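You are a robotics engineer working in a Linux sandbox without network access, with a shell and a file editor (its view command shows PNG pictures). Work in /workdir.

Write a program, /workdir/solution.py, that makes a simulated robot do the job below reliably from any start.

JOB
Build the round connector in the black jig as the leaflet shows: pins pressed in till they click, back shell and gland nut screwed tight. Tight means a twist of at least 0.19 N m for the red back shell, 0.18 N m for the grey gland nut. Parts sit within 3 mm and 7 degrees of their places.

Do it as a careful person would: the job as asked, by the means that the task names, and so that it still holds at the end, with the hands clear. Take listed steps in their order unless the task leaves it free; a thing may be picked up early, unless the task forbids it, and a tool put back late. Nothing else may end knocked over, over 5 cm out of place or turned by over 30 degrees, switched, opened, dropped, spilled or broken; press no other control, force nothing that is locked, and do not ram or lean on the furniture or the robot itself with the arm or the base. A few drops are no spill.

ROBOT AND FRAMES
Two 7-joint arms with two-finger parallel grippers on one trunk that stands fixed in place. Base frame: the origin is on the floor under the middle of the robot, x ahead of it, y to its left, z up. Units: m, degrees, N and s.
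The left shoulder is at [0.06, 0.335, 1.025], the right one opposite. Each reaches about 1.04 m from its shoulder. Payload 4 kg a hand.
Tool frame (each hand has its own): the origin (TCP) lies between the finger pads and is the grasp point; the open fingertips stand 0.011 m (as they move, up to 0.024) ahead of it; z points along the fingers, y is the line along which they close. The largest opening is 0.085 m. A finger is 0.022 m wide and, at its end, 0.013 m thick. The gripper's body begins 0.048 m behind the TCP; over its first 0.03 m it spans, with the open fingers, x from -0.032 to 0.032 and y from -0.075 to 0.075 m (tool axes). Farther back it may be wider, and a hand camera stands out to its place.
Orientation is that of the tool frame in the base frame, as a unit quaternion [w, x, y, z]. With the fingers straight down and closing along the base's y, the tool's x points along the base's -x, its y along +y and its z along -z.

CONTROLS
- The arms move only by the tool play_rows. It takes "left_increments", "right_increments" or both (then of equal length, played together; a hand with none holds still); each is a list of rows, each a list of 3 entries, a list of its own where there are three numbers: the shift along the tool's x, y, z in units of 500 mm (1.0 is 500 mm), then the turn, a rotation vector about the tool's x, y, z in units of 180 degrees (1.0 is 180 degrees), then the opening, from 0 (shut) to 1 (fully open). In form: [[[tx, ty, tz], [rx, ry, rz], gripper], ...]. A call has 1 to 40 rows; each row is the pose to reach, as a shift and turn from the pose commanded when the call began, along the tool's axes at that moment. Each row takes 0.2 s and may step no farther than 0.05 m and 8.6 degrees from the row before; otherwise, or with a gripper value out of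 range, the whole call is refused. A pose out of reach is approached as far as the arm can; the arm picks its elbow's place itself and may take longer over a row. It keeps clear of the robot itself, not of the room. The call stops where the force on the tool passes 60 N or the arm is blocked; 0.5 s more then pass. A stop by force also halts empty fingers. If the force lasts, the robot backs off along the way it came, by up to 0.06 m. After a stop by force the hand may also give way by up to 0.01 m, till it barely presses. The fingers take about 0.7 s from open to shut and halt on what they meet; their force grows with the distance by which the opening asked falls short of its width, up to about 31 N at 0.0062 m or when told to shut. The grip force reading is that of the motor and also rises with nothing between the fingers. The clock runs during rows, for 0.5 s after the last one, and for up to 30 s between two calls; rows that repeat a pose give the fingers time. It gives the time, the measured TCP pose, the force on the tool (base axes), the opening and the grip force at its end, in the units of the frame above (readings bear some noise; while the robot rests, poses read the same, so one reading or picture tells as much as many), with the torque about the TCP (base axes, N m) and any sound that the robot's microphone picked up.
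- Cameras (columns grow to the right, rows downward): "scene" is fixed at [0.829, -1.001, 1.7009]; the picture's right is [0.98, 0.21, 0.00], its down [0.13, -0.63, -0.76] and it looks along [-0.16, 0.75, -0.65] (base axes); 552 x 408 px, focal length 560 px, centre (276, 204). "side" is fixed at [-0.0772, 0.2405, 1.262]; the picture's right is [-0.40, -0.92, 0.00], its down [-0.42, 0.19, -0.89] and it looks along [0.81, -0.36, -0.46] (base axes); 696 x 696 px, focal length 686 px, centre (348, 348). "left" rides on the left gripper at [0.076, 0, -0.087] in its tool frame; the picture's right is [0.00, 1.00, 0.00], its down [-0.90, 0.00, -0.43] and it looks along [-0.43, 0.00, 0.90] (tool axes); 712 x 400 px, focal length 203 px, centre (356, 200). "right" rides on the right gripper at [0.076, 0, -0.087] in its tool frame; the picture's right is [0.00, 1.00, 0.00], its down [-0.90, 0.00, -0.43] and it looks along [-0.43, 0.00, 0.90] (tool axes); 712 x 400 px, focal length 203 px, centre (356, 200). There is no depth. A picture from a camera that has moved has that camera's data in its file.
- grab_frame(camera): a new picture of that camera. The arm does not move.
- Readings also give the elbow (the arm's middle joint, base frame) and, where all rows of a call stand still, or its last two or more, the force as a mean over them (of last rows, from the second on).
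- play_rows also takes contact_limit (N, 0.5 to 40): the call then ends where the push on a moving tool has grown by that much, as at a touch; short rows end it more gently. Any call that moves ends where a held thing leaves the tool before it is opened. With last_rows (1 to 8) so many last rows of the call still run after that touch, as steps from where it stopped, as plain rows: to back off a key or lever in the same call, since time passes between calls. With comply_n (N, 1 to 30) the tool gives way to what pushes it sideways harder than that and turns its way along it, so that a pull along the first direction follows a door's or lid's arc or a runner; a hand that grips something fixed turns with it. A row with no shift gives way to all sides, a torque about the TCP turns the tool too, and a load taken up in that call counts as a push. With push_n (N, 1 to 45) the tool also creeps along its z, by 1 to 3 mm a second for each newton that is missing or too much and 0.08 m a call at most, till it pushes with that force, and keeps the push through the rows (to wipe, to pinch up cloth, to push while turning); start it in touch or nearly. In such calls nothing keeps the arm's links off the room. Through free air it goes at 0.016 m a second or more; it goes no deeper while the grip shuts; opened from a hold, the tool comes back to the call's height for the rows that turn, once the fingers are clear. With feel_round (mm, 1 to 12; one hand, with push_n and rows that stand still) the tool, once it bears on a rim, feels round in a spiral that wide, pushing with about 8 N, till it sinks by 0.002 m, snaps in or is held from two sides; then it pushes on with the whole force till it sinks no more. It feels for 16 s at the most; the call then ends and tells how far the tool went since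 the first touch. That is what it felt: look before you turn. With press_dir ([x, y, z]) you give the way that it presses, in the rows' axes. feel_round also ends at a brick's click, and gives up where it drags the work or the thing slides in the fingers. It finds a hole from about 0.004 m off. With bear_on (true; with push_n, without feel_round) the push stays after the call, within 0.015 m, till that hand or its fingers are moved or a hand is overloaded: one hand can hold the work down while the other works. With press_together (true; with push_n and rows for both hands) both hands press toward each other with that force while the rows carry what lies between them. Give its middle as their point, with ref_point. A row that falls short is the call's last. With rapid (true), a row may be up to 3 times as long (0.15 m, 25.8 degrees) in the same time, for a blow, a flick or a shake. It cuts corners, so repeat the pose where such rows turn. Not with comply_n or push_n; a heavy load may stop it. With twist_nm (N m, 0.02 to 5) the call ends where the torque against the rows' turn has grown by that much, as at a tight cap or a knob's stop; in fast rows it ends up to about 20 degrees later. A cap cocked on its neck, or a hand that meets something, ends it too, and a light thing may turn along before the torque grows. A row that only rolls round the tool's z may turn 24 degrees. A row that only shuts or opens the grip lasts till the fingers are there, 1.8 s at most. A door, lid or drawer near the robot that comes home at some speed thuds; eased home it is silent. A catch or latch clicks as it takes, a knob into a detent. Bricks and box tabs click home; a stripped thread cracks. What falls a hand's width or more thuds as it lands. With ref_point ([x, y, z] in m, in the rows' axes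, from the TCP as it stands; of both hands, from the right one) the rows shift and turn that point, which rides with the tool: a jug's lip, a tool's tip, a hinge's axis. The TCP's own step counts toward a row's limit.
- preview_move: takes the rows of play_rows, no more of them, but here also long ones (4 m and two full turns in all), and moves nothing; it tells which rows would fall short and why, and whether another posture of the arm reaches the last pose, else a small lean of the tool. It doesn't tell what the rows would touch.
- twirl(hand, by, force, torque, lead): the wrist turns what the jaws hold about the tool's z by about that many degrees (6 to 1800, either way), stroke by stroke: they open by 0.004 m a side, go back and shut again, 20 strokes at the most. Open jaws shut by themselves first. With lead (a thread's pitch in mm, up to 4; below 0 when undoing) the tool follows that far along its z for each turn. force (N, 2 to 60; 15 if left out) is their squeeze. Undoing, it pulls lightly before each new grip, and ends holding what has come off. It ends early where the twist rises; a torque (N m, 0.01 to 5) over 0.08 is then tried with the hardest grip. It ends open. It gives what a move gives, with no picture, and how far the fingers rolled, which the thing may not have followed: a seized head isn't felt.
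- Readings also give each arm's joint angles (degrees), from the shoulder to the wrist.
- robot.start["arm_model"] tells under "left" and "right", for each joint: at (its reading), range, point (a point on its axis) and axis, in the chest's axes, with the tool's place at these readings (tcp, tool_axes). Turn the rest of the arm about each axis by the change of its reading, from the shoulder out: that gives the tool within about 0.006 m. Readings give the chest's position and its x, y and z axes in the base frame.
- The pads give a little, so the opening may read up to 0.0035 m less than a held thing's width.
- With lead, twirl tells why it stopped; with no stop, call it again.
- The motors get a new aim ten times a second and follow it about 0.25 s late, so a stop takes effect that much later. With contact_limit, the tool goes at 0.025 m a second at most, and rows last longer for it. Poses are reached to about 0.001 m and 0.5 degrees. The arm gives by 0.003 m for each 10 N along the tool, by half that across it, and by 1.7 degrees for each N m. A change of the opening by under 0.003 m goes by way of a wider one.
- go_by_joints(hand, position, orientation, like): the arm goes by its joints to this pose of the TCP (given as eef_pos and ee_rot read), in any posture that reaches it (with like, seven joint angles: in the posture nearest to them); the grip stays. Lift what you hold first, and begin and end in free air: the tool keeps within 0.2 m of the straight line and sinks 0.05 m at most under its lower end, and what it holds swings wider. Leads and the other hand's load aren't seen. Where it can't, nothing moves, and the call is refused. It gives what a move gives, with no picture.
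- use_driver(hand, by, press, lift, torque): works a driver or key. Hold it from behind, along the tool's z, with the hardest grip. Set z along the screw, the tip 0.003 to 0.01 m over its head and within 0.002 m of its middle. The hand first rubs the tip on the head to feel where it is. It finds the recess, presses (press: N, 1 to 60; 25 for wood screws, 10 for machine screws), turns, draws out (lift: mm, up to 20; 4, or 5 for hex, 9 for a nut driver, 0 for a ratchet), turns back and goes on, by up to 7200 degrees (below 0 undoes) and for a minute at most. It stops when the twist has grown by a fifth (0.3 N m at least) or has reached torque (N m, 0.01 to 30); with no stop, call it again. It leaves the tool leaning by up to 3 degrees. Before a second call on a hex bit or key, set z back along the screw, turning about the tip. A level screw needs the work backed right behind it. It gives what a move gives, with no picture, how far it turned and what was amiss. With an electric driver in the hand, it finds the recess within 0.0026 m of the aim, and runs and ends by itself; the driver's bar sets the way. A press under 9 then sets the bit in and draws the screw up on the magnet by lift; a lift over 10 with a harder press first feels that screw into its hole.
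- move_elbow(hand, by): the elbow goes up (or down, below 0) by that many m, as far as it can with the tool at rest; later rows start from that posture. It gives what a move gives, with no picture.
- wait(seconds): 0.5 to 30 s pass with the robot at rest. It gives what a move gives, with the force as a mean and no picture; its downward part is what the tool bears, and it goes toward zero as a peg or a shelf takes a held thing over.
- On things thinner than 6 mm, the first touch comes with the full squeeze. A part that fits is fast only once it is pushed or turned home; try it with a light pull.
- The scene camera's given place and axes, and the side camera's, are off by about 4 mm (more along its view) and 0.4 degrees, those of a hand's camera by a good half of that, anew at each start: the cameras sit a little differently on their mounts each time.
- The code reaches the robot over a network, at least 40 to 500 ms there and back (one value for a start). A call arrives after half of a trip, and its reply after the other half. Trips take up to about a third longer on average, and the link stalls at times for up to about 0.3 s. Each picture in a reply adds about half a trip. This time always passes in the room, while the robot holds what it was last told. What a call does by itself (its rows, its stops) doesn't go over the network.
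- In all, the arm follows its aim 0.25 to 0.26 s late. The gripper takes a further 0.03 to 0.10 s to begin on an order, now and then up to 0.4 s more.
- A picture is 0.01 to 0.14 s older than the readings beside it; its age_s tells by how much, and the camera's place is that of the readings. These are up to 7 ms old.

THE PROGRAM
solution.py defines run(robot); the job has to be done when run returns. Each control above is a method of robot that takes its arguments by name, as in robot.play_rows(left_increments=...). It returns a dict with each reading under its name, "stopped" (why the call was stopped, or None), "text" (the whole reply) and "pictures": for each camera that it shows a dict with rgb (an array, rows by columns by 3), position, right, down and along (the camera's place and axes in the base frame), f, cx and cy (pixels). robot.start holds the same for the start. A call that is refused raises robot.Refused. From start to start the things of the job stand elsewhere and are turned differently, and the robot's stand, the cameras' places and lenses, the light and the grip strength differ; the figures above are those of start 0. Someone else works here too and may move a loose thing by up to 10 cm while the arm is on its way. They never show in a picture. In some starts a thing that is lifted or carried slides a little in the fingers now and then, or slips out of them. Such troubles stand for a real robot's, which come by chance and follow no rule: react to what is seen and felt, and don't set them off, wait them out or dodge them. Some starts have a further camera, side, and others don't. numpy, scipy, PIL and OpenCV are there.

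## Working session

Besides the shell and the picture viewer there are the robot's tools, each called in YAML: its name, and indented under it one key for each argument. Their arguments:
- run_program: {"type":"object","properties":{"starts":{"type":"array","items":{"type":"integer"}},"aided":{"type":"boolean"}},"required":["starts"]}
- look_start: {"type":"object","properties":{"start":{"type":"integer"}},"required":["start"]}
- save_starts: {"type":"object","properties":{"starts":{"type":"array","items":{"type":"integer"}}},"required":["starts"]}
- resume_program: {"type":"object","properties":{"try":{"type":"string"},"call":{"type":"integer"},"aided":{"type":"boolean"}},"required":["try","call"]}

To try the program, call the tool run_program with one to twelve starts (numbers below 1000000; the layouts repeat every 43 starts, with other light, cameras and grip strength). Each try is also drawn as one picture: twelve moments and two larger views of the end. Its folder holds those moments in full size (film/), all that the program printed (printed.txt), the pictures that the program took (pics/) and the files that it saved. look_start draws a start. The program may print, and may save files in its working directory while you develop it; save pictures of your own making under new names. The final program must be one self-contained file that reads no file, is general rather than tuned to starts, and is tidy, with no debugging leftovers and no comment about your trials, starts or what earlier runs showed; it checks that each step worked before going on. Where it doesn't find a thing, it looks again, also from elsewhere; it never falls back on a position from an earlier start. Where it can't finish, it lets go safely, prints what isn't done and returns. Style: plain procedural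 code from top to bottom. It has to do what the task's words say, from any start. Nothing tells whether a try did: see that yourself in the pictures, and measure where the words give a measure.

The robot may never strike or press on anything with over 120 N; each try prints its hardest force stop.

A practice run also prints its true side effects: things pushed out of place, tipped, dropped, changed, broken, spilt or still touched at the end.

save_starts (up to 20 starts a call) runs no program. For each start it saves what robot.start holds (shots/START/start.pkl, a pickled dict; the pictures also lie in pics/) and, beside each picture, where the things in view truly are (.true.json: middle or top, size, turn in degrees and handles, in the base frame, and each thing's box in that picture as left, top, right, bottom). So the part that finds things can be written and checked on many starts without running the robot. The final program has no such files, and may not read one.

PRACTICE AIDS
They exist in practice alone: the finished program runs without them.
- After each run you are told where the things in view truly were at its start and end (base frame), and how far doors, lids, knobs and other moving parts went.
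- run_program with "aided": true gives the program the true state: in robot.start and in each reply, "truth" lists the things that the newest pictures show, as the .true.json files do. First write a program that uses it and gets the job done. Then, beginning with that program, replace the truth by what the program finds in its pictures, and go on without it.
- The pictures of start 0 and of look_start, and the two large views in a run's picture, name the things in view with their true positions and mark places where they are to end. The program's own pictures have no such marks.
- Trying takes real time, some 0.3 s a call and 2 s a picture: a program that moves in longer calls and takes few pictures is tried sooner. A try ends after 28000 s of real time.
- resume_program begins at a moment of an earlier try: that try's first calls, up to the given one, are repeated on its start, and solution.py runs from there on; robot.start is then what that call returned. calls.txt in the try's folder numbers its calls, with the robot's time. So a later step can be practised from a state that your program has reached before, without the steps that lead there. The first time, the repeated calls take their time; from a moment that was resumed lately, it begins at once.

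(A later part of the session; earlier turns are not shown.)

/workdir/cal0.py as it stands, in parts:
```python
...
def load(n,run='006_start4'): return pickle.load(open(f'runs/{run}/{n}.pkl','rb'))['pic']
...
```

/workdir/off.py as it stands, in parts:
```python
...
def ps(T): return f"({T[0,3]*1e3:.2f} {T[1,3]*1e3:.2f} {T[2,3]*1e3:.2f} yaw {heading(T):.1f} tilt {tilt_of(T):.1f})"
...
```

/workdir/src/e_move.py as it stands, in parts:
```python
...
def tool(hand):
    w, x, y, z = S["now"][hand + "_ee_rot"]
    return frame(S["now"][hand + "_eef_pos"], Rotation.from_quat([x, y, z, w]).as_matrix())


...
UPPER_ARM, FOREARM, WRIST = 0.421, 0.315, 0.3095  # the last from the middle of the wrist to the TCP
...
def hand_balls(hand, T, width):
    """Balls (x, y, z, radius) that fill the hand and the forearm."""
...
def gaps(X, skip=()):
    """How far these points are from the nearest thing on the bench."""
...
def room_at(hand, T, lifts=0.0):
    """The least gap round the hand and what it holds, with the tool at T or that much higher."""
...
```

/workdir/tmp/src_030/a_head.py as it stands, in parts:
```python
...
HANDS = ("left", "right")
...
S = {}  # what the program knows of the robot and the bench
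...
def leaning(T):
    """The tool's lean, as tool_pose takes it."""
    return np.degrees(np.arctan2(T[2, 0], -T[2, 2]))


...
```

```bash
cd /workdir && cat src/i_job.py dev_hooks.py exp.py chaos_wedge.py odd.sh
```

```text
# ---------------------------------------------------------------- the job

ORDER = ("shell", "insert", *RACKED, "spacer", "back", "seal", "ring", "nut")
SEATED = (0.0007, 0.0007, 0.0005, 0.5, 0.5, 2.0)


def approach(name, sought):
    """Bring a hand over a standing part, looking and choosing afresh until it is right. Returns None if the part is gone."""
    hand = None
    for attempt in range(5):
        hand, T, fetch = choose_grasp(name, hand)
        ready = shifted(T, ready_height(name) * UP)
        if attempt and hand == S["busy"] and close_to(tool(hand), ready, 0.03, 50 if attempt > 1 else 20):
            return hand, T, fetch
        use(hand)
        S["opening"][hand] = max(GRIPS[kind_of(name)][0] + SPARE, 0.05)
        travel(hand, ready)
        view = snap(hand)
        seen = look_for(name, view)
        notice_moves(view)
        if seen and name in RACKED:
            follow_rack(name)
        if not (seen or sought):
            return None
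    raise Trouble("no steady sight of the %s" % name)


def take(name):
    """Get the part into the building hand, from wherever it is."""
    sought = False
    for _ in range(6):
        if stands(name):
            grasp = approach(name, sought)
            sought = not grasp
        elif tilt_of(S["things"][name]) < 12:
            hand, T, fetch = choose_grasp(name)
            use(hand)
            S["opening"][hand] = GRIPS[kind_of(name)][0] + SPARE
            travel(hand, shifted(T, ready_height(name) * UP))
            grasp = hand, T, name not in RACKED
        elif name in RACKED and pick_fallen_pin(name):
            return
        else:
            turn_over(name)
            continue
        if not grasp:
            search(name)
            continue
        hand, T, fetch = grasp
        reach_for(hand, name, T, GRIPS[kind_of(name)][0] + SPARE)
        grip(hand, name, GRIPS[kind_of(name)][0])
        look_at_held()
        if not fetch:
            return
        set_down(hand, name, np.eye(4))
        S["things"][name] = upright(np.r_[S["things"][name][:2, 3], S["bench"]], heading(S["things"][name]))
    raise Trouble("the %s could not be taken" % name)


def line_up(hand, name):
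    """Carry the held part to just above its seat. Returns the tool's pose with the part seated."""
    above = (ENTRY[kind_of(name)] + 0.0025) * UP
    for attempt in range(3):
        T = best_place(hand, name, S["held"]["pose"], tool(hand))[1]
        if T is None:
            raise Trouble("the %s cannot be turned to its seat" % name)
        if attempt == 2 or attempt and close_to(tool(hand), shifted(T, above + 0.012 * UP), 0.02, 8):
            break
        travel(hand, shifted(T, above + 0.012 * UP))
        look_at_held()
    glide(hand, [shifted(T, above + 0.004 * UP)], stride=0.01, rest=1)
    settle(hand, shifted(T, above + 0.004 * UP), 0.0005, S["held"]["pose"][:3, 3])
    return T


def push_down(hand, **options):
    stay(hand, 6, press_dir=(-UP @ tool(hand)[:3, :3]).tolist(), **options)


def sink(hand, T, beyond):
    """Let the held part down to T or that far beyond, pushing lightly past whatever it only grazes."""
    for _ in range(3):
        lower(hand, shifted(T, -beyond * UP), 5)
        caught = tool(hand)[2, 3]
        if caught > T[2, 3] + 0.0015:
            push_down(hand, push_n=8)
        check_grip()
        if not T[2, 3] + 0.0015 < tool(hand)[2, 3] < caught - 0.002:
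            return


def set_in(hand, name):
    """Lower the held part into its seat, feeling for the opening if it catches on a rim."""
    kind = kind_of(name)
    for attempt in range(3):
        T = line_up(hand, name)
        short = THREAD.get(kind, 0)
        if name in RACKED:
            short = seat_of(name)[2, 3] + height_of(kind) + 0.002 - lowest_corner(T, S["held"]["width"])
        T = shifted(T, short * UP)
        sink(hand, T, 0 if name in RACKED else 0.006)
        if tool(hand)[2, 3] > T[2, 3] + 0.005:
            push_down(hand, push_n=10, feel_round=4 + attempt)
            check_grip()
        if tool(hand)[2, 3] < T[2, 3] + 0.005 and apart(tool(hand), T) < 0.007:
            return
        rise(hand, T[2, 3] - short + ENTRY[kind] + 0.012 - tool(hand)[2, 3])
    raise Trouble("the %s does not go into its seat" % name)


def press_home(hand, name):
    """Press a part down with the fingertips until it is at its height; a pin is to click."""
    for force in (8, 16, 25):
        T = touch_top(hand, name, 0.018)
        stay(hand, 5, push_n=force)
        proud = tool(hand)[2, 3] - T[2, 3]
        rise(hand, 0.018 - proud)
        if abs(proud) < 0.002 and (name not in RACKED or "snap" in S["heard"] or force == 25):
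            return
        if proud < -0.003:
            break
    raise Trouble("the %s does not press home" % name)


def screw_down(hand, name):
    """Turn a part that stands on its thread until it holds the twist."""
    for _ in range(5):
        reply = ask("twirl", hand=hand, by=1440, lead=PITCH[name], torque=TWIST)
        S["opening"][hand] = min(reply[hand + "_width"], FULL_OPENING)
        if "torque asked" in (reply["stopped"] or "") and float(reply["fingers rolled"]) < 20:
            return
    raise Trouble("the %s does not come tight" % name)


def check_seated(hand, name):
    """Look at a part in its seat, if need be from several sides, and keep its measured pose."""
    kind, seat = kind_of(name), seat_of(name)
    spread = SEATED[:5] + (SEATED[5] if kind in PERIOD else 0.01,)
    for attempt in range(2):
        views = look_round(hand, carry(seat, height_of(kind) * UP)) if attempt else [snap(hand)]
        pose, quality = fit(kind, seat, views, spread, covers=covers(name, seat), reaches=(3, 2, 1.5, 1.5))
        if (quality > 0.35 and abs(pose[2, 3] - seat[2, 3]) < 0.002 and colour_share(name, pose, views) > 0.35
                and top_up(name, pose, views)):
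            S["things"][name] = upright(np.r_[pose[:2, 3], seat[2, 3]], heading(pose))
            return
    raise Trouble("the %s does not sit right" % name)


def build(name):
    """Bring a part into its seat, make it fast and check it."""
    hand, kind = S["builder"], kind_of(name)
    if not in_seat(name):
        take(name)
        S["heard"] = ""
        set_in(hand, name)
        if name not in THREAD:
            let_go(hand, height_of(kind) + (tool(hand) @ S["held"]["pose"])[2, 3] - lowest_corner(tool(hand), 0) + 0.004)
    else:
        use(hand)
        T = direct_grasp(name, S["things"][name])[1]
        if T is None:
            raise Trouble("the %s is out of reach" % name)
        S["opening"][hand] = GRIPS[kind][0] + SPARE
        travel(hand, shifted(T, ready_height(name) * UP))
        if name in THREAD:
            reach_for(hand, name, T, GRIPS[kind][0] + SPARE)
    S["held"], S["things"][name] = None, seat_of(name)
    if kind in PRESSED:
        press_home(hand, name)
    if name in THREAD:
        screw_down(hand, name)
    if name not in RACKED:
        S["opening"][hand] = max(GRIPS[kind][0] + SPARE, 0.05)
        rise(hand, headroom(name, tool(hand)) + 0.025)
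        check_seated(hand, name)


def build_with_care(name):
    """Build a part in. After a mishap find it again and start over."""
    S["tried"] = []
    for attempt in range(8):
        if attempt:
            search(name)
        try:
            build(name)
            S["built"].append(name)
            return
        except Trouble as trouble:
            print("Trying again:", trouble)
            make_safe()
    raise Trouble("the %s could not be fitted" % name)


def choose_builder():
    def cost(hand):
        seat = S["things"]["jig"][:3, 3]
        spans = [np.linalg.norm(p + WRIST * UP - shoulder(hand)) for p in (seat + 0.06 * UP, seat + 0.18 * UP)]
        spans += [np.linalg.norm(S["things"][name][:3, 3] + (WRIST + 0.1) * UP - shoulder(hand)) for name in RACKED]
        loose = [np.linalg.norm(S["things"][name][:3, 3] + (WRIST + 0.05) * UP - shoulder(hand)) for name in LOOSE]
        beyond = np.maximum(0, np.abs(np.array(spans + loose) - 0.5) - 0.19)
        return beyond @ ([400] * 2 + [40] * 5 + [10] * 7) + 0.1 * spans[0]
    return min(HANDS, key=cost)


def begin(robot):
    S.update(robot=robot, now=robot.start, things={}, built=[], calibrated=[], tried=[], held=None, busy=None, heard="",
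             opening={hand: FULL_OPENING for hand in HANDS},
             offsets={hand: [] for hand in HANDS}, mount={hand: np.zeros(6) for hand in HANDS})
    views = [make_view(camera, picture, robot.start) for camera, picture in robot.start["pictures"].items()]
    S["bench"] = bench_height(views)
    for attempt in range(3):
        survey(views)
        hand = S["builder"] = choose_builder()
        close = calibrate(hand)
        if hand in S["calibrated"]:
            return survey(views + close)
        del S["things"]["jig"]
        views += [look_from(hand, S["outline"][0][:3, 3], roll, 0.3) for roll in (-60 - 30 * attempt, 60 + 30 * attempt)]
    raise Trouble("the jig was not found")


def run(robot):
    try:
        begin(robot)
        for name in ORDER:
            build_with_care(name)
        print("The connector is built.")
    except Trouble as trouble:
        print("Stopped, as %s. Not fitted: %s." % (trouble, ", ".join(name for name in ORDER if name not in S["built"])))
    try:
        if S["busy"]:
            make_safe()
            park(S["busy"])
    except Trouble as trouble:
        print("The hand could not be parked:", trouble)


# ================= development hooks
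import pickle, base64, time, traceback, zlib
np.set_printoptions(precision=2, suppress=True, linewidth=200)
D = {"calls": 0, "truth": {}, "n": 0, "views": []}
SHORT={'flanged shell':'shell','orange insert':'insert','white pin spacer':'spacer','black rubber seal':'seal','yellow clamp ring':'ring','green earth pin':'earth','brass pin':'brass','red back shell':'back','grey gland nut':'nut','pin rack':'rack','leaflet':'leaflet'}
def ps(T): return f"({T[0,3]*1e3:.1f} {T[1,3]*1e3:.1f} {T[2,3]*1e3:.1f} y{heading(T):.1f} t{tilt_of(T):.1f})"
def log(*a): print(f"[{D['calls']} {S['now']['time_s']:.0f}s]", *a)
def tr(kind):
    return [({k: v for k, v in t.items() if k not in ('name', 'box', 'size', 'box_px')}) for t in D["truth"].get(kind, [])]
_ask = ask
def ask(control, **arguments):
    D["calls"] += 1
    r = _ask(control, **arguments)
    if r.get("truth"):
        seen = {}
        for t in r["truth"]: seen.setdefault(SHORT.get(t["name"], t["name"]), []).append(t)
        D["truth"].update(seen)
    extra = {k: v for k, v in r.items() if not k.startswith(("left", "right", "chest")) and k not in ("text", "pictures", "truth", "time_s") and v and not k.startswith("stopped in") and control != "preview_move"}
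    if control == "preview_move" and "short" in r["text"]: log("preview", r["text"][:150])
    if extra.get("stopped") and "as much as was asked" in extra["stopped"]: extra["stopped"] = "TOUCH z%.1f" % (tool(S["busy"])[2, 3] * 1000)
    if "push_n" in arguments: extra["push"] = "%s z%.1f" % ({k: v for k, v in arguments.items() if k in ("push_n", "feel_round")}, tool(S["busy"])[2, 3] * 1000)
    if extra:
        h = S.get("busy") or "right"
        log(control, {k: str(v)[:70 if k == 'stopped' and 'as much as' in str(v) else 400] for k, v in extra.items()}, r.get(h + "_contact_force"), "w", r.get(h + "_width"))
    return r
_snap = snap
def snap(camera):
    v = _snap(camera)
    D["n"] += 1
    keep = {k: v[k] for k in v if k != "rgb" and k != "clear"}
    keep.update(rgb=v["rgb"].astype(np.uint8), clear=v["clear"].astype(np.uint8))
    pickle.dump({"view": keep, "S": state(), "truth": D["truth"]}, open(f"v{D['calls']:04d}.pkl", "wb"))
    return v
def state(): return {k: v for k, v in S.items() if k != "robot" and k != "now"} | {"now": {k: v for k, v in S["now"].items() if k != "pictures"}}
def checkpoint(tag):
    pickle.dump(state(), open(f"state_{D['calls']:04d}_{tag.replace(' ','')}.pkl", "wb")); log("checkpoint", tag)
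def spy(name, after):
    f = globals()[name]
    def g(*a, **k):
        r = f(*a, **k)
        try: after(r, *a, **k)
        except Exception: traceback.print_exc()
        return r
    globals()[name] = g
spy("look_for", lambda r, name, *a, **k: log("look_for", name, r, ps(S["things"][name]), "q", round(D.get("q", 0), 2)))
spy("measure", lambda r, *a, **k: D.update(q=r[1]))
spy("choose_grasp", lambda r, name, *a: log("choose", name, r[0], ps(r[1]), r[2]))
spy("look_at_held", lambda r: log("held", S["held"]["name"], "q", r and round(r, 2), S["held"]["pose"][:3, 3] * 1000, "axis", np.degrees(S["held"]["pose"][:2, 2]), "w", S["now"][S["held"]["hand"] + "_width"]))
spy("grip", lambda r, hand, name, w: log("picked", name, S["held"]["pose"][:3, 3] * 1000, "axis", np.degrees(S["held"]["pose"][:2, 2])))
spy("calibrate", lambda r, hand: log("calibrated", hand, ps(S["things"]["jig"]), S["mount"][hand] * 1000, round(match("jig", S["things"]["jig"], r), 2)))
spy("survey", lambda r, v: log("survey", S["bench"], {k: ps(p) for k, p in S["things"].items() if not k.startswith("brass")}))
def terr(name, T):
    best = None
    for t in D["truth"].get(kind_of(name), []):
        if "centre" not in t: continue
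        h = {"shell": .038, "insert": .026, "earth": .066, "brass": .063, "spacer": .012, "back": .076, "seal": .022, "ring": .012, "nut": .0265}[kind_of(name)]
        c = carry(T, np.array([0, .0018 * (name == "insert"), h / 2])); d = (c - t["centre"]) * 1000
        if best is None or np.linalg.norm(d) < np.linalg.norm(best[0]): best = (d, t["tilt"], round(wrap(heading(T) - t["yaw"], PERIOD.get(name, 1e-3)), 1))
    return "" if best is None else f"ERR {np.round(best[0],1)} tilt {best[1]} dyaw {best[2]}"
spy("fit", lambda r, *a, **k: D.update(qf=r[1], pf=r[0]))
spy("check_seated", lambda r, hand, name: log("seated", name, "q", round(D["qf"], 2), "off", (D["pf"][:3, 3] - seat_of(name)[:3, 3]) * 1000, terr(name, D["pf"])))
spy("look_at_held", lambda r: log("      ", terr(S["held"]["name"], tool(S["held"]["hand"]) @ S["held"]["pose"])))
spy("look_for", lambda r, name, *a, **k: log("      ", terr(name, S["things"][name])))
spy("set_in", lambda r, hand, name: log("set_in", name, ((tool(hand) @ S["held"]["pose"])[:3, 3] - seat_of(name)[:3, 3]) * 1000))
def resume(robot):
    S.update(pickle.loads(zlib.decompress(base64.b64decode(STATE)))); S.update(robot=robot, now=robot.start); S.setdefault("heard", ""); S.setdefault("tried", []); D["calls"] = CALL
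spy("measure_fallen", lambda r, name, views, m: log("fallen", name, ps(r[0]), "q %.2f colour %.2f" % (r[1], colour_share(name, r[0], views)), terr(name, r[0])))
spy("search", lambda r, name: log("FOUND", name, ps(S["things"][name]), terr(name, S["things"][name])))
spy("set_down", lambda r, hand, name, rest: log("set_down", name, ps(S["things"][name]), "lean", round(leaning(tool(hand)))))
spy("unwind", lambda r, hand: log("UNWOUND", np.round(S["now"][hand + "_joint angles"])))
spy("push_free", lambda r, name: log("PUSHED", name, r, ps(S["things"][name])))
spy("follow_rack", lambda r, name: log("rack", ps(S["things"]["rack"]), tr("rack")))
spy("go_over", lambda r, name, h, *f: log("pick_fallen", name, r, h["hand"], "cost %.1f" % h["cost"], "yaw", round(heading(h["poses"][0])), "lean", round(leaning(h["poses"][0])), "open", h["opening"], "slide %.0f" % (apart(h["poses"][0], h["poses"][-1]) * 1000), [(round(heading(F)), round(leaning(F))) for F in f[-1:]], np.round(S["now"][h["hand"] + "_joint angles"])))
spy("ranked", lambda r, name, holds: log("options", name, [(float(round(o["cost"], 1)), o["hand"][0], round(leaning(o["poses"][0])), round(o["opening"], 3)) for o in r[:4]]))
spy("examine", lambda r, name, p: log("examined", p * 1000, round(r[0], 2)))
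_make_safe = make_safe
def make_safe():
    if len(S["built"]) < len(ORDER): log("MISHAP", {k: tr(k) for k in D["truth"] if k == kind_of(ORDER[len(S["built"])])}); checkpoint("mishap")
    _make_safe()
_bwc = build_with_care
def build_with_care(name):
    checkpoint(name); _bwc(name)
def pad(): print("=" * 2400, "built", len(S["built"]), "t", S["now"]["time_s"])
spy("touch_top", lambda r, hand, name, h: log("touch", name, "proud %.1f" % ((tool(hand)[2, 3] - r[2, 3]) * 1000)))
_run = run
def run(robot):
    try: _run(robot)
    except Exception: traceback.print_exc(file=__import__('sys').stdout)
    pad()
import random
_travel = travel
DROP = {}
def travel(hand, goal, **k):
    h = S["held"]
    if h and DROP.pop(h["name"], 0):
        name = h["name"]; options = []
        for _ in range(150):
            base = RNG.choice(["rack", "rack", "jig"]) if name in RACKED else "jig"
            B = S["things"][base]; side = RNG.choice([1, -1]); way = RNG.choice([1, -1])
            half, span = (0.022, 0.03) if base == "rack" else (0.046, 0.02)
            if name in RACKED: P = B @ frame((RNG.uniform(-span, span) - 0.03 * way, side * (half + 0.0075), 0.003), turn("y", 14 * way))
            else: P = B @ frame((RNG.uniform(-span, span), side * (half + 0.002), 0.034))
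            T = P @ frame(R=turn("z", RNG.uniform(0, 360))) @ np.linalg.inv(h["pose"])
            if name in RACKED:
                yaw = heading(B) + RNG.choice([0, 180]); T = tool_pose((0, 0, 0), yaw, RNG.choice([14, -14]))
                Q = T @ h["pose"]; way = np.sign(Q[:3, 2] @ B[:3, 0])
                T = shifted(T, carry(B, np.array([RNG.uniform(-span, span) - 0.03 * way, side * (half + 0.0075), 0.004])) - Q[:3, 3])
            options.append((trouble_at(hand, T, 0.06, h["width"] + 0.010, (name, base)) + RNG.random() + 2 * (base == "jig" and name in RACKED and RNG.random() < .97) + 500 * max(0, 0.001 - room(hand_balls(hand, T, h["width"] + 0.006), (name,))), T))
        c, T = min(options, key=lambda o: o[0])
        if c < 5:
            _travel(hand, shifted(T, 0.06 * UP)); lower(hand, T, 3)
            P = tool(hand) @ h["pose"]; D["drop"] = P
            log("FORCED DROP", name, ps(P), "h %.0f jig %.0f" % ((P[2, 3] - S["bench"]) * 1e3, apart(P, S["things"]["jig"]) * 1e3))
            set_opening(hand, h["width"] + 0.010); stay(hand, 4); rise(hand, 0.06); set_opening(hand, 0)
            raise Trouble("forced drop")
    _travel(hand, goal, **k)
def ran(r, name):
    if "drop" in D: log("FOUND ran %.0f" % (apart(D.pop("drop"), S["things"][name]) * 1e3), "edge %.0f" % (inside_bench(S["things"][name][:3, 3]) * 1e3))
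spy("search", ran)
_run = run
def run(robot):
    global RNG, ORDER
    RNG = random.Random(str(robot.start["left_eef_pos"]))
    for name in list(RACKED)[:4] + ["seal", "ring", "nut", "insert"]: DROP[name] = 1
    try: _run(robot)
    except Exception: traceback.print_exc(file=__import__('sys').stdout)
    pad()
#!/bin/bash
for d in runs/$1_*; do echo "=== $d $(tail -1 $d/printed.txt | sed 's/=*//')"; grep "Trying\|UNWOUND\|FOUND\|feel_round\|preview\|\] fallen\|set_down\|thud\|Traceback\|'pop\|crack\|DROP\|pick_fallen\|PUSHED\|No view\|Stopped\|parked" $d/printed.txt | sed -e "s/; the commanded pose is now the measured one//; s/stopped in row [0-9]* ([a-z]* hand): //; s/{'stopped': //" | cut -c1-${2:-150}; done
```

```bash
cd /workdir && ls runs | tail -8 && grep -n "blocked\|outside" runs/032_*1/printed.txt | cut -c1-420 | head -20; cat off.py
```

```text
030_start38
030_start39
030_start6
031_start36
032_start1
032_start15
032_start22
032_start38
65:[121 372s] play_rows {'stopped': 'stopped in row 12 (left hand): the arm was blocked (hand on something outside); the commanded pose is now the measured one', 'hardest press of base, trunk or arm so far': '68 N', 'stops so far': '1'} [1.8, -0.9, 0.9] w 0.0456
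66:Trying again: the arm was stopped on its way: stopped in row 12 (left hand): the arm was blocked (hand on something outside); the commanded pose is now the measured one
1003:[922 2796s] play_rows {'stopped': 'stopped in row 8 (left hand): the arm was blocked; the commanded pose is now the measured one', 'hardest press of base, trunk or arm so far': '68 N', 'stops so far': '2'} [-0.8, -0.6, 0.0] w 0.0221
1004:Trying again: the arm was stopped on its way: stopped in row 8 (left hand): the arm was blocked; the commanded pose is now the measured one
1034:[949 2884s] play_rows {'stopped': 'stopped in row 11 (left hand): the arm was blocked (hand on something outside); the commanded pose is now the measured one', 'hardest press of base, trunk or arm so far': '68 N', 'stops so far': '3'} [-3.4, -1.1, 0.8] w 0.0217
1035:Trying again: the arm was stopped on its way: stopped in row 11 (left hand): the arm was blocked (hand on something outside); the commanded pose is now the measured one
1068:[979 2983s] play_rows {'stopped': 'stopped in row 14 (left hand): the arm was blocked (hand on something outside); the commanded pose is now the measured one', 'hardest press of base, trunk or arm so far': '68 N', 'stops so far': '4'} [-1.9, -1.5, -0.3] w 0.0212
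1072:[982 3005s] play_rows {'stopped': 'stopped in row 15 (left hand): the arm was blocked (hand on something outside); the commanded pose is now the measured one', 'hardest press of base, trunk or arm so far': '68 N', 'stops so far': '5'} [-0.2, 0.0, 0.2] w 0.0212
1073:Trying again: the arm was stopped on its way: stopped in row 15 (left hand): the arm was blocked (hand on something outside); the commanded pose is now the measured one
import pickle,glob,time,sys
for f in sorted(glob.glob('/workdir/src/[a-i]_*.py')): exec(compile(open(f).read(),f,'exec'))
np.set_printoptions(precision=2,suppress=True,linewidth=200)
def reset():
    S.update(offsets={h:[] for h in HANDS},mount={h:np.zeros(6) for h in HANDS},bench=0.74)
def pk(n,run='006_start4',cam='right'):
    d=pickle.load(open(f'/workdir/runs/{run}/{n}.pkl','rb')); return make_view(cam,d['pic'],d['r'])
def ps(T): return f"({T[0,3]*1e3:.2f} {T[1,3]*1e3:.2f} {T[2,3]*1e3:.2f} yaw {heading(T):.1f} tilt {tilt_of(T):.1f})"
def draw(view,kind,pose,covers=(),size=400,dots=True,pad=0.65):
    rows=outline(kind,pose,view,covers); uv=project(view,carry(pose,rows[:,:3]))
    al=project(view,carry(pose,np.vstack([EDGES[kind][:,:3],[[0,0,0]]])))
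    c=(al.min(0)+al.max(0))/2; h=(al.max(0)-al.min(0)).max()*pad; z=size/2/h
    im=cv2.warpAffine(view['rgb'][:,:,::-1].astype(np.uint8).copy(),np.array([[z,0,size/2-z*c[0]],[0,z,size/2-z*c[1]]]),(size,size),flags=cv2.INTER_CUBIC)
    if dots:
        for p in (uv-c)*z+size/2: cv2.circle(im,(int(p[0]*8),int(p[1]*8)),8,(255,0,255),-1,cv2.LINE_AA,3)
    return im
def sheet(ims,n=5,out='/workdir/tmp/a.png'):
    ims=list(ims)
    while len(ims)%n: ims.append(ims[0]*0)
    cv2.imwrite(out,np.vstack([np.hstack(ims[i:i+n]) for i in range(0,len(ims),n)]))
def lv(run,n):
    d=pickle.load(open(glob.glob(f'/workdir/runs/{run:03d}_*/v{n:04d}.pkl')[0] if isinstance(run,int) else glob.glob(f'/workdir/runs/{run}/v{n:04d}.pkl')[0],'rb'))
    S.clear(); S.update(d['S']); v=d['view']; v['rgb']=v['rgb'].astype(np.float32); v['clear']=v['clear'].astype(np.float32); v['truth']=d['truth']; return v
def crop(view,uv,h,size=400):
    z=size/2/h
    return cv2.warpAffine(view['rgb'][:,:,::-1].astype(np.uint8).copy(),np.array([[z,0,size/2-z*uv[0]],[0,z,size/2-z*uv[1]]]),(size,size),flags=cv2.INTER_CUBIC)
def side(view,pose,half=0.016,z0=-0.008,z1=0.075,res=0.0001,gain=1.0):
    eye=carry(np.linalg.inv(pose),camera_pose(view)[:3,3]); u=along(bearing(eye)+90)
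    a,z=np.meshgrid(np.arange(-half,half,res),np.arange(z1,z0,-res))
    im=cv2.remap(view['rgb'],*np.moveaxis(project(view,carry(pose,a[...,None]*u+z[...,None]*UP)).astype(np.float32),-1,0),cv2.INTER_CUBIC)
    im=np.clip(im*gain,0,255)[:,:,::-1].astype(np.uint8).copy()
    for k in range(int(np.ceil(z0*200)),int(z1*200)+1):
        y=int((z1-k/200)/res); cv2.line(im,(0,y),(25,y),(0,255,255),1); cv2.putText(im,str(k*5),(27,y+4),0,0.4,(0,255,255))
    for k in range(-15,16,5):
        x=int((k/1e3+half)/res); cv2.line(im,(x,0),(x,15),(0,255,255),1)
    return im
```

```bash
cd /workdir && tail -30 runs/032_*22/printed.txt | cut -c1-260
```

```text
[357 891s] FORCED DROP brass 1 (563.1 67.5 743.4 y-55.4 t14.1) h 4 jig 217
Trying again: forced drop
[361 896s] MISHAP {'brass': [{'centre': [0.512, 0.095, 0.778], 'yaw': -58.0, 'tilt': 0, 'foot_top_z': [0.747, 0.81]}, {'centre': [0.53, 0.066, 0.778], 'yaw': -58.0, 'tilt': 0, 'foot_top_z': [0.747, 0.81]}, {'centre': [0.566, 0.009, 0.778], 'yaw': -58.0, 'tilt'
[361 896s] checkpoint mishap
[372 916s] fallen brass 1 (560.0 65.7 746.5 y-45.5 t89.6) q 0.45 colour 0.69 ERR [-1.9 -0.8  2.7] tilt 87 dyaw -0.0
[372 916s] examined [567.05  60.45 834.85] 0.45
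[380 945s] FOUND brass 1 (560.8 66.0 743.0 y-46.9 t88.0) ERR [-1.7 -1.   0.1] tilt 87 dyaw 0.0
[380 945s] FOUND ran 3 edge 173
[380 945s] options brass 1 []
[380 945s] options brass 1 []
[380 945s] options brass 1 [(19.3, 'l', 12, 0.0), (19.8, 'l', 12, 0.0), (24.1, 'r', -12, 0.0), (24.7, 'l', -12, 0.0)]
[383 987s] pick_fallen brass 1 True left cost 19.3 yaw 22 lean 12 open 0.0 slide 140 [] [ 20.  69. -23.  40.  12.  81. 126.]
[391 1001s] PUSHED brass 1 True (508.4 197.0 743.0 y-46.9 t88.0)
[400 1025s] fallen brass 1 (490.2 110.5 744.8 y26.2 t88.7) q 0.65 colour 0.84 ERR [-0.5  0.3  1.5] tilt 87 dyaw -0.0
[400 1025s] examined [529.87 173.99 744.1 ] 0.65
[400 1025s] FOUND brass 1 (490.9 109.1 743.0 y27.5 t88.0) ERR [-0.2 -0.3  0.1] tilt 87 dyaw 0.0
[400 1025s] options brass 1 []
[400 1025s] options brass 1 [(2.4, 'l', 10, 0.024), (5.0, 'l', 20, 0.024), (7.2, 'l', 0, 0.024), (20.9, 'r', 10, 0.024)]
[403 1051s] pick_fallen brass 1 True left cost 2.4 yaw 27 lean 10 open 0.024 slide 0 [] [  5.  52. -24.  82.  14.  57. 123.]
[413 1062s] picked brass 1 [51.87 -0.15 33.06] axis [-56.07   0.17]
[416 1071s] play_rows {'stopped': 'TOUCH z766.1'} [-0.3, -0.1, 0.3] w 0.0096
[418 1074s] set_down brass 1 (454.5 -6.0 743.0 y120.1 t88.0) lean 10
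Trying again: there is no free way for the hand
[418 1074s] MISHAP {'brass': [{'centre': [0.512, 0.095, 0.778], 'yaw': -58.0, 'tilt': 0, 'foot_top_z': [0.747, 0.81]}, {'centre': [0.53, 0.066, 0.778], 'yaw': -58.0, 'tilt': 0, 'foot_top_z': [0.747, 0.81]}, {'centre': [0.566, 0.009, 0.778], 'yaw': -58.0, 'tilt
[418 1074s] checkpoint mishap
Stopped, as there is no free way for the hand. Not fitted: brass 1, brass 2, brass 3, brass 4, spacer, back, seal, ring, nut.
[419 1076s] MISHAP {'brass': [{'centre': [0.512, 0.095, 0.778], 'yaw': -58.0, 'tilt': 0, 'foot_top_z': [0.747, 0.81]}, {'centre': [0.53, 0.066, 0.778], 'yaw': -58.0, 'tilt': 0, 'foot_top_z': [0.747, 0.81]}, {'centre': [0.566, 0.009, 0.778], 'yaw': -58.0, 'tilt
[419 1076s] checkpoint mishap
The hand could not be parked: there is no free way for the hand
====================================================================================================================================================================================================================================================================
```

```bash
cd /workdir && sed -n 52,70p runs/032_start1/printed.txt | cut -c1-260; sed -n 995,1004p runs/032_start1/printed.txt | cut -c1-260; sed -n 1026,1035p runs/032_start1/printed.txt | cut -c1-260;  sed -n 1060,1082p runs/032_start1/printed.txt | cut -c1-260; ls runs/032_start1/state_* runs/032_start22/state_*; head -3 runs/032_start1/calls.txt
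```

```text
[85 234s] options insert []
[85 234s] PUSHED insert False (653.5 11.3 761.2 y28.4 t72.4)
[88 273s] pick_fallen insert True left cost 16.6 yaw 45 lean -20 open 0.059 slide 0 [] [ 25.  62. -30.  52.  49.  74.  79.]
[96 284s] picked insert [18.26  0.02 19.45] axis [-57.24  -0.06]
[99 293s] play_rows {'stopped': 'TOUCH z783.5'} [0.5, 0.3, 1.1] w 0.0451
[101 296s] set_down insert (417.4 97.7 762.3 y60.0 t90.0) lean -2
[109 312s] fallen insert (419.0 97.7 763.5 y59.8 t89.9) q 0.54 colour 0.66 ERR [ 0.3 -0.3  0.4] tilt 90 dyaw 89.8
[109 312s] examined [423.75 108.75 762.3 ] 0.54
[109 312s] FOUND insert (418.6 98.1 762.4 y58.6 t90.0) ERR [ 0.2 -0.1 -0.8] tilt 90 dyaw 88.6
[109 312s] options insert [(1.8, 'l', -10, 0.059), (2.1, 'l', -20, 0.059), (2.8, 'r', -10, 0.059), (3.1, 'r', -20, 0.059)]
[109 312s] options insert [(0.0, 'l', 0, 0.059), (0.1, 'l', -10, 0.059), (0.3, 'l', -20, 0.059), (0.3, 'l', 10, 0.059)]
[111 345s] pick_fallen insert True left cost 1.8 yaw -121 lean -10 open 0.059 slide 0 [] [ 24.  34.   1. 107. -16.  42. -70.]
[118 356s] picked insert [-18.04  -0.06  18.02] axis [56.48  0.18]
[121 372s] play_rows {'stopped': 'stopped in row 12 (left hand): the arm was blocked (hand on something outside); the commanded pose is now the measured one', 'hardest press of base, trunk or arm so far': '68 N', 'stops so far': '1'} [1.8, -0.9, 0.9] w 0.0456
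Trying again: the arm was stopped on its way: stopped in row 12 (left hand): the arm was blocked (hand on something outside); the commanded pose is now the measured one
[121 372s] MISHAP {'insert': [{'centre': [0.643, 0.379, 0.769], 'yaw': -101.0, 'tilt': 3, 'foot_top_z': [0.755, 0.784]}]}
[121 372s] checkpoint mishap
[122 382s] play_rows {'hardest press of base, trunk or arm so far': '68 N', 'stops so far': '1'} [-0.3, -0.4, -0.9] w 0.0456
[123 384s] play_rows {'hardest press of base, trunk or arm so far': '68 N', 'stops so far': '1'} [0.8, -0.5, 0.0] w 0.0456
[914 2775s] play_rows {'hardest press of base, trunk or arm so far': '68 N', 'stops so far': '1'} [0.6, -1.3, -1.6] w 0.0365
[915 2776s] play_rows {'hardest press of base, trunk or arm so far': '68 N', 'stops so far': '1'} [0.3, 0.7, -0.3] w 0.0365
[916 2777s] play_rows {'hardest press of base, trunk or arm so far': '68 N', 'stops so far': '1'} [0.3, 0.1, -0.1] w 0.0365
[917 2778s] play_rows {'hardest press of base, trunk or arm so far': '68 N', 'stops so far': '1'} [-0.1, 0.1, -0.1] w 0.0365
[918 2780s] play_rows {'hardest press of base, trunk or arm so far': '68 N', 'stops so far': '1'} [0.4, -0.1, 0.6] w 0.0221
[919 2781s] play_rows {'hardest press of base, trunk or arm so far': '68 N', 'stops so far': '1'} [-0.4, 0.3, 0.0] w 0.0221
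[919 2781s] picked seal [13.47 -0.03 12.21] axis [-49.74   0.11]
[921 2794s] play_rows {'hardest press of base, trunk or arm so far': '68 N', 'stops so far': '1'} [0.1, 0.1, 0.4] w 0.0221
[922 2796s] play_rows {'stopped': 'stopped in row 8 (left hand): the arm was blocked; the commanded pose is now the measured one', 'hardest press of base, trunk or arm so far': '68 N', 'stops so far': '2'} [-0.8, -0.6, 0.0] w 0.0221
Trying again: the arm was stopped on its way: stopped in row 8 (left hand): the arm was blocked; the commanded pose is now the measured one
[941 2861s] play_rows {'hardest press of base, trunk or arm so far': '68 N', 'stops so far': '2'} [-0.4, -0.4, 0.6] w 0.0369
[942 2862s] play_rows {'hardest press of base, trunk or arm so far': '68 N', 'stops so far': '2'} [-0.3, -0.3, 0.2] w 0.0369
[943 2863s] play_rows {'hardest press of base, trunk or arm so far': '68 N', 'stops so far': '2'} [-0.3, 0.1, -0.2] w 0.0369
[944 2864s] play_rows {'hardest press of base, trunk or arm so far': '68 N', 'stops so far': '2'} [0.6, 0.1, -0.4] w 0.0369
[945 2866s] play_rows {'hardest press of base, trunk or arm so far': '68 N', 'stops so far': '2'} [-0.3, 0.0, -0.3] w 0.022
[946 2867s] play_rows {'hardest press of base, trunk or arm so far': '68 N', 'stops so far': '2'} [-1.0, -0.4, -0.3] w 0.0217
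[946 2867s] picked seal [13.66 -0.01 14.33] axis [-56.43   0.03]
[948 2882s] play_rows {'hardest press of base, trunk or arm so far': '68 N', 'stops so far': '2'} [0.2, -0.7, -0.3] w 0.0217
[949 2884s] play_rows {'stopped': 'stopped in row 11 (left hand): the arm was blocked (hand on something outside); the commanded pose is now the measured one', 'hardest press of base, trunk or arm so far': '68 N', 'stops so far': '3'} [-3.4, -1.1, 0.8] w 0.021
Trying again: the arm was stopped on its way: stopped in row 11 (left hand): the arm was blocked (hand on something outside); the commanded pose is now the measured one
[971 2954s] play_rows {'hardest press of base, trunk or arm so far': '68 N', 'stops so far': '3'} [0.1, -0.6, -0.6] w 0.0361
[972 2956s] play_rows {'hardest press of base, trunk or arm so far': '68 N', 'stops so far': '3'} [0.6, -0.5, 0.9] w 0.0361
[973 2957s] play_rows {'hardest press of base, trunk or arm so far': '68 N', 'stops so far': '3'} [0.6, 0.4, 1.1] w 0.0212
[974 2959s] play_rows {'hardest press of base, trunk or arm so far': '68 N', 'stops so far': '3'} [-0.4, -0.1, 1.0] w 0.0212
[974 2959s] picked seal [13.77 -0.06 15.26] axis [-56.45   0.26]
[976 2974s] play_rows {'hardest press of base, trunk or arm so far': '68 N', 'stops so far': '3'} [0.8, -0.3, -0.3] w 0.0212
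[977 2978s] play_rows {'hardest press of base, trunk or arm so far': '68 N', 'stops so far': '3'} [-1.5, -1.7, 14.8] w 0.0212
[978 2979s] play_rows {'hardest press of base, trunk or arm so far': '68 N', 'stops so far': '3'} [-4.0, -3.3, 31.2] w 0.0212
[979 2983s] play_rows {'stopped': 'stopped in row 14 (left hand): the arm was blocked (hand on something outside); the commanded pose is now the measured one', 'hardest press of base, trunk or arm so far': '68 N', 'stops so far': '4'} [-1.9, -1.5, -0.3] w 0.02
[980 2992s] go_by_joints {'hardest press of base, trunk or arm so far': '68 N', 'stops so far': '4'} [0.5, 0.1, 0.8] w 0.0212
[980 2992s] UNWOUND [10. 26. 18. 66. -8. 89.  7.]
[981 3001s] play_rows {'hardest press of base, trunk or arm so far': '68 N', 'stops so far': '4'} [-0.2, 0.3, 0.5] w 0.0212
[982 3005s] play_rows {'stopped': 'stopped in row 15 (left hand): the arm was blocked (hand on something outside); the commanded pose is now the measured one', 'hardest press of base, trunk or arm so far': '68 N', 'stops so far': '5'} [-0.2, 0.0, 0.2] w 0.0212
Trying again: the arm was stopped on its way: stopped in row 15 (left hand): the arm was blocked (hand on something outside); the commanded pose is now the measured one
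[982 3005s] MISHAP {'seal': [{'centre': [0.633, 0.372, 0.761], 'yaw': 43.0, 'tilt': 29, 'foot_top_z': [0.745, 0.778]}]}
[982 3005s] checkpoint mishap
[983 3014s] play_rows {'hardest press of base, trunk or arm so far': '68 N', 'stops so far': '5'} [0.7, -1.1, 0.4] w 0.0212
[984 3015s] play_rows {'stopped': 'TOUCH z768.1', 'hardest press of base, trunk or arm so far': '68 N', 'stops so far': '5'} [-1.2, 0.6, 0.6] w 0.0212
[985 3017s] play_rows {'hardest press of base, trunk or arm so far': '68 N', 'stops so far': '5'} [-0.3, -1.3, -0.6] w 0.0351
[986 3018s] play_rows {'hardest press of base, trunk or arm so far': '68 N', 'stops so far': '5'} [0.3, -1.2, -0.2] w 0.0351
[987 3020s] play_rows {'hardest press of base, trunk or arm so far': '68 N', 'stops so far': '5'} [-0.8, 0.3, -0.5] w 0.0351
[988 3023s] play_rows {'hardest press of base, trunk or arm so far': '68 N', 'stops so far': '5'} [-0.2, -0.3, 0.4] w 0.0852
[990 3029s] play_rows {'hardest press of base, trunk or arm so far': '68 N', 'stops so far': '5'} [1.2, 0.1, 0.5] w 0.0852
runs/032_start1/state_0015_shell.pkl
runs/032_start1/state_0036_insert.pkl
runs/032_start1/state_0053_mishap.pkl
runs/032_start1/state_0076_mishap.pkl
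runs/032_start1/state_0121_mishap.pkl
runs/032_start1/state_0181_earth.pkl
runs/032_start1/state_0196_mishap.pkl
runs/032_start1/state_0232_mishap.pkl
runs/032_start1/state_0353_brass1.pkl
runs/032_start1/state_0371_mishap.pkl
runs/032_start1/state_0484_brass2.pkl
runs/032_start1/state_0505_mishap.pkl
runs/032_start1/state_0647_brass3.pkl
runs/032_start1/state_0660_mishap.pkl
runs/032_start1/state_0763_brass4.pkl
runs/032_start1/state_0792_spacer.pkl
runs/032_start1/state_0831_back.pkl
runs/032_start1/state_0874_seal.pkl
runs/032_start1/state_0889_mishap.pkl
runs/032_start1/state_0922_mishap.pkl
runs/032_start1/state_0949_mishap.pkl
runs/032_start1/state_0982_mishap.pkl
runs/032_start1/state_1059_ring.pkl
runs/032_start1/state_1078_mishap.pkl
runs/032_start1/state_1124_nut.pkl
runs/032_start1/state_1144_mishap.pkl
runs/032_start22/state_0015_shell.pkl
runs/032_start22/state_0042_insert.pkl
runs/032_start22/state_0061_mishap.pkl
runs/032_start22/state_0157_earth.pkl
runs/032_start22/state_0178_mishap.pkl
runs/032_start22/state_0225_mishap.pkl
runs/032_start22/state_0340_brass1.pkl
runs/032_start22/state_0361_mishap.pkl
runs/032_start22/state_0418_mishap.pkl
runs/032_start22/state_0419_mishap.pkl
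1 16.4 s play_rows
2 20.6 s play_rows
3 20.8 s grab_frame
```

```bash
cd /workdir && cat > t11.py <<'EOF'
from off import *
import sys
S.update(pickle.load(open(sys.argv[1],'rb')))
for h in HANDS:
    T=tool(h); print(h,ps(T),'lean',leaning(T),S['now'][h+'_joint angles'],S['now'][h+'_elbow'],'room',room_at(h,T),room_at(h,T,0.2))
    b=hand_balls(h,T,S['now'][h+'_width']); print(np.round((b[:,2]-b[:,3]-S['bench'])*1000)); print(np.round((gaps(b[:,:3])-b[:,3])*1000))
    print('wrist',T[:3,3]-WRIST*T[:3,2])
print(S['busy'],S['builder'],S['held'] and S['held']['name'], S['bench'], ps(S['outline'][0]),S['outline'][1])
for k,p in S['things'].items(): print(k,ps(p))
EOF
python t11.py runs/032_start22/state_0418_mishap.pkl; python t11.py runs/032_start1/state_0121_mishap.pkl
```

```text
left (426.10 45.10 838.80 yaw 119.8 tilt 170.1) lean 9.93701885999392 [39.0, 30.8, 5.8, 109.8, -14.3, 31.5, 37.6] [0.2292, 0.1971, 1.3859] room 0.05685428243382749 0.21606403683134923
[165. 187. 227. 228. 209. 258. 307. 356.  74.  84.  96.  75.  86.  98. 108. 152. 144.  73.  84.  96.  75.  86.  97. 107. 152. 144. 332. 310.]
[125. 148. 174. 201. 162. 208. 251. 272.  66.  76.  88.  67.  78.  89. 101. 149. 127.  57.  63.  70.  58.  64.  71.  67.  92.  99. 263. 256.]
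wrist [0.4  0.09 1.14]
right (274.40 -586.00 1058.20 yaw -103.1 tilt 179.9) lean -0.07127790872632779 [-108.9, 40.7, -105.0, 98.8, 39.2, 92.8, 78.7] [-0.0389, -0.5803, 1.3498] room 0.31133966251538747 0.5113396625153874
[386. 393. 439. 439. 430. 480. 530. 580. 307. 318. 330. 306. 317. 329. 341. 372. 364. 306. 317. 329. 306. 317. 329. 340. 372. 364. 520. 462.]
[579. 543. 593. 569. 606. 642. 679. 717. 524. 531. 538. 519. 525. 532. 533. 554. 563. 573. 579. 585. 568. 574. 580. 590. 605. 582. 673. 637.]
wrist [ 0.27 -0.59  1.37]
left right None 0.7398636479149833 (738.75 -53.75 739.86 yaw 45.0 tilt 0.0) [0.29 0.38]
leaflet (798.75 71.25 739.86 yaw -39.0 tilt 0.0)
jig (643.54 -134.22 739.86 yaw -44.9 tilt 0.0)
rack (547.63 36.33 739.86 yaw 122.7 tilt 0.0)
earth (654.30 -124.62 749.86 yaw -45.0 tilt 0.0)
brass 1 (454.49 -6.01 743.03 yaw 120.1 tilt 88.0)
brass 2 (566.00 7.72 746.86 yaw 122.7 tilt 0.0)
brass 3 (529.25 64.94 746.86 yaw 122.7 tilt 0.0)
brass 4 (510.88 93.55 746.86 yaw 122.7 tilt 0.0)
back (766.25 -278.75 739.86 yaw -0.0 tilt 0.0)
insert (644.04 -134.87 769.86 yaw -45.0 tilt 0.0)
spacer (923.75 -196.25 739.86 yaw -0.0 tilt 0.0)
ring (793.75 -151.25 739.86 yaw -0.0 tilt 0.0)
shell (644.02 -134.32 743.86 yaw -44.7 tilt 0.0)
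nut (643.75 -268.75 739.86 yaw -0.0 tilt 0.0)
seal (491.25 -48.75 739.86 yaw -0.0 tilt 0.0)
left (634.90 391.70 777.90 yaw 119.0 tilt 102.2) lean 77.84360182816829 [-69.9, 104.4, -75.6, 78.4, 13.1, 47.3, 102.2] [0.1879, 0.7197, 0.928] room 0.02022572853742177 0.050372167032723306
[ 19. 118.  96.  95.  24.  34.  45.  55.  23.  25.  28.  31.  33.  35.  25.  32.  30.  23.  26.  28.  31.  34.  36.  26.  34.  31.  79. 105.]
[ 90. 117.  83. 137.  75.  67.  59.  50.  76.  87.  98.  75.  85.  97. 110. 153. 136.  66.  77.  88.  64.  75.  86.  87.  67.  97. 124. 200.]
wrist [0.49 0.66 0.84]
right (272.90 -586.70 1053.70 yaw -97.9 tilt 179.7) lean 0.24804948741105792 [-41.2, 3.9, 10.1, 101.1, -0.9, 75.1, 133.7] [0.0792, -0.3535, 1.4412] room 0.2824294475550271 0.48242944755502704
[382. 389. 435. 435. 426. 476. 526. 575. 302. 313. 325. 302. 313. 325. 336. 368. 360. 302. 313. 325. 302. 313. 325. 336. 368. 360. 516. 459.]
[662. 610. 658. 652. 686. 719. 754. 789. 628. 633. 639. 623. 628. 634. 631. 650. 656. 647. 652. 658. 640. 645. 651. 656. 671. 661. 725. 667.]
wrist [ 0.27 -0.59  1.36]
left left insert 0.7397636479149833 (698.75 58.75 739.76 yaw 45.0 tilt 0.0) [0.3  0.37]
leaflet (818.75 148.75 739.76 yaw -51.0 tilt 0.0)
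jig (608.10 -28.23 739.76 yaw -44.9 tilt 0.0)
rack (556.25 153.75 739.76 yaw 138.0 tilt 0.0)
earth (556.25 153.75 743.76 yaw 138.0 tilt 0.0)
brass 1 (606.78 108.25 746.76 yaw 138.0 tilt 0.0)
brass 2 (581.52 131.00 746.76 yaw 138.0 tilt 0.0)
brass 3 (530.98 176.50 746.76 yaw 138.0 tilt 0.0)
brass 4 (505.72 199.25 746.76 yaw 138.0 tilt 0.0)
back (893.75 -161.25 739.76 yaw -0.0 tilt 0.0)
insert (418.61 98.11 762.36 yaw 58.6 tilt 90.0)
spacer (786.25 -243.75 739.76 yaw -0.0 tilt 0.0)
ring (431.25 -23.75 739.76 yaw -0.0 tilt 0.0)
shell (608.44 -28.40 743.76 yaw -45.1 tilt 0.0)
nut (703.75 6.25 739.76 yaw -0.0 tilt 0.0)
seal (656.25 48.75 739.76 yaw -0.0 tilt 0.0)
```

```bash
cd /workdir && ls runs/032_start1 | grep -v "^v0\|^v1\|^state"; ls runs/032_start1/film; for n in 0922 0949 0982; do python t11.py runs/032_start1/state_${n}_mishap.pkl | head -6; done; ls shots | head -50
```

```text
calls.txt
film
film.png
pics
printed.txt
solution.py
00_0s.png
01_77s.png
02_142s.png
03_312s.png
04_545s.png
05_859s.png
06_1268s.png
07_1560s.png
08_1927s.png
09_2501s.png
10_3115s.png
11_3716s.png
left (625.60 368.00 774.20 yaw 118.0 tilt 131.2) lean 48.78684041417359 [-58.7, 76.1, -58.6, 90.1, 13.8, 32.9, 83.8] [0.2635, 0.6839, 1.1306] room 0.01705816995937814 0.052075480233541006
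[ 65. 138. 147. 147.  92. 125. 158. 190.  12.  19.  27.  18.  25.  33.  34.  63.  57.  12.  19.  27.  18.  25.  33.  34.  63.  57. 196. 203.]
[115.  77. 113. 132. 102.  95.  87.  81.  65.  73.  82.  60.  68.  77.  87. 124. 112.  58.  67.  75.  53.  61.  70.  76.  93. 104. 157. 235.]
wrist [0.52 0.57 0.98]
right (270.60 -585.90 1056.40 yaw -171.2 tilt 179.8) lean -0.22850943883064165 [-42.7, 3.6, 8.4, 101.0, -0.3, 75.6, 60.0] [0.0782, -0.3517, 1.4456] room 0.2910392791376777 0.49103927913767764
[385. 391. 437. 437. 429. 479. 529. 578. 300. 311. 323. 300. 311. 323. 334. 371. 363. 300. 311. 323. 300. 311. 323. 334. 371. 363. 519. 461.]
left (634.50 392.90 774.60 yaw 119.0 tilt 103.5) lean 76.48872778041466 [-69.6, 102.7, -73.8, 78.7, 11.5, 46.6, 102.8] [0.1939, 0.7185, 0.9374] room 0.023535291018667023 0.049887734254237884
[ 19. 116.  96.  95.  24.  36.  48.  59.  19.  21.  24.  27.  29.  32.  22.  31.  29.  19.  22.  24.  27.  29.  32.  23.  32.  29.  82. 108.]
[ 89. 117.  82. 137.  75.  66.  58.  50.  73.  84.  95.  71.  82.  93. 106. 153. 136.  67.  78.  89.  65.  76.  87.  97.  69.  96. 124. 200.]
wrist [0.49 0.66 0.85]
right (271.00 -585.90 1056.10 yaw -171.2 tilt 179.8) lean -0.22850943883064165 [-42.7, 3.6, 8.5, 100.9, -0.4, 75.6, 60.0] [0.0794, -0.3551, 1.4451] room 0.29281778978350004 0.4928177897835
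[384. 391. 437. 437. 428. 478. 528. 578. 300. 311. 323. 300. 311. 323. 334. 370. 362. 300. 311. 323. 300. 311. 323. 334. 370. 362. 518. 461.]
left (625.50 384.60 770.20 yaw 119.9 tilt 129.2) lean 50.75207167482813 [-55.6, 70.3, -45.0, 90.1, -16.3, 33.2, 109.2] [0.2764, 0.6602, 1.1691] room 0.013404981571589977 0.06510097059970513
[ 58. 134. 140. 140.  84. 115. 147. 178.   8.  15.  23.  15.  22.  29.  29.  57.  51.   9.  16.  23.  15.  22.  29.  29.  57.  52. 185. 194.]
[107.  94. 105. 149.  95.  89.  83.  77.  77.  85.  95.  72.  80.  90. 100. 137. 126.  71.  80.  89.  66.  75.  84.  91.  84. 112. 153. 232.]
wrist [0.51 0.59 0.97]
right (271.10 -585.60 1056.30 yaw -171.2 tilt 179.8) lean -0.22850943883064165 [-42.6, 3.6, 8.5, 101.0, -0.3, 75.6, 59.9] [0.0746, -0.3521, 1.4461] room 0.29212516197913274 0.4921251619791327
[385. 391. 437. 437. 429. 479. 529. 578. 300. 311. 323. 300. 311. 323. 334. 371. 363. 300. 311. 323. 300. 311. 323. 334. 371. 363. 518. 461.]
0
1
10
11
12
13
14
15
16
17
18
19
2
20
21
22
23
24
25
26
27
28
29
3
30
31
32
33
34
35
36
37
38
39
4
5
6
7
8
9
```

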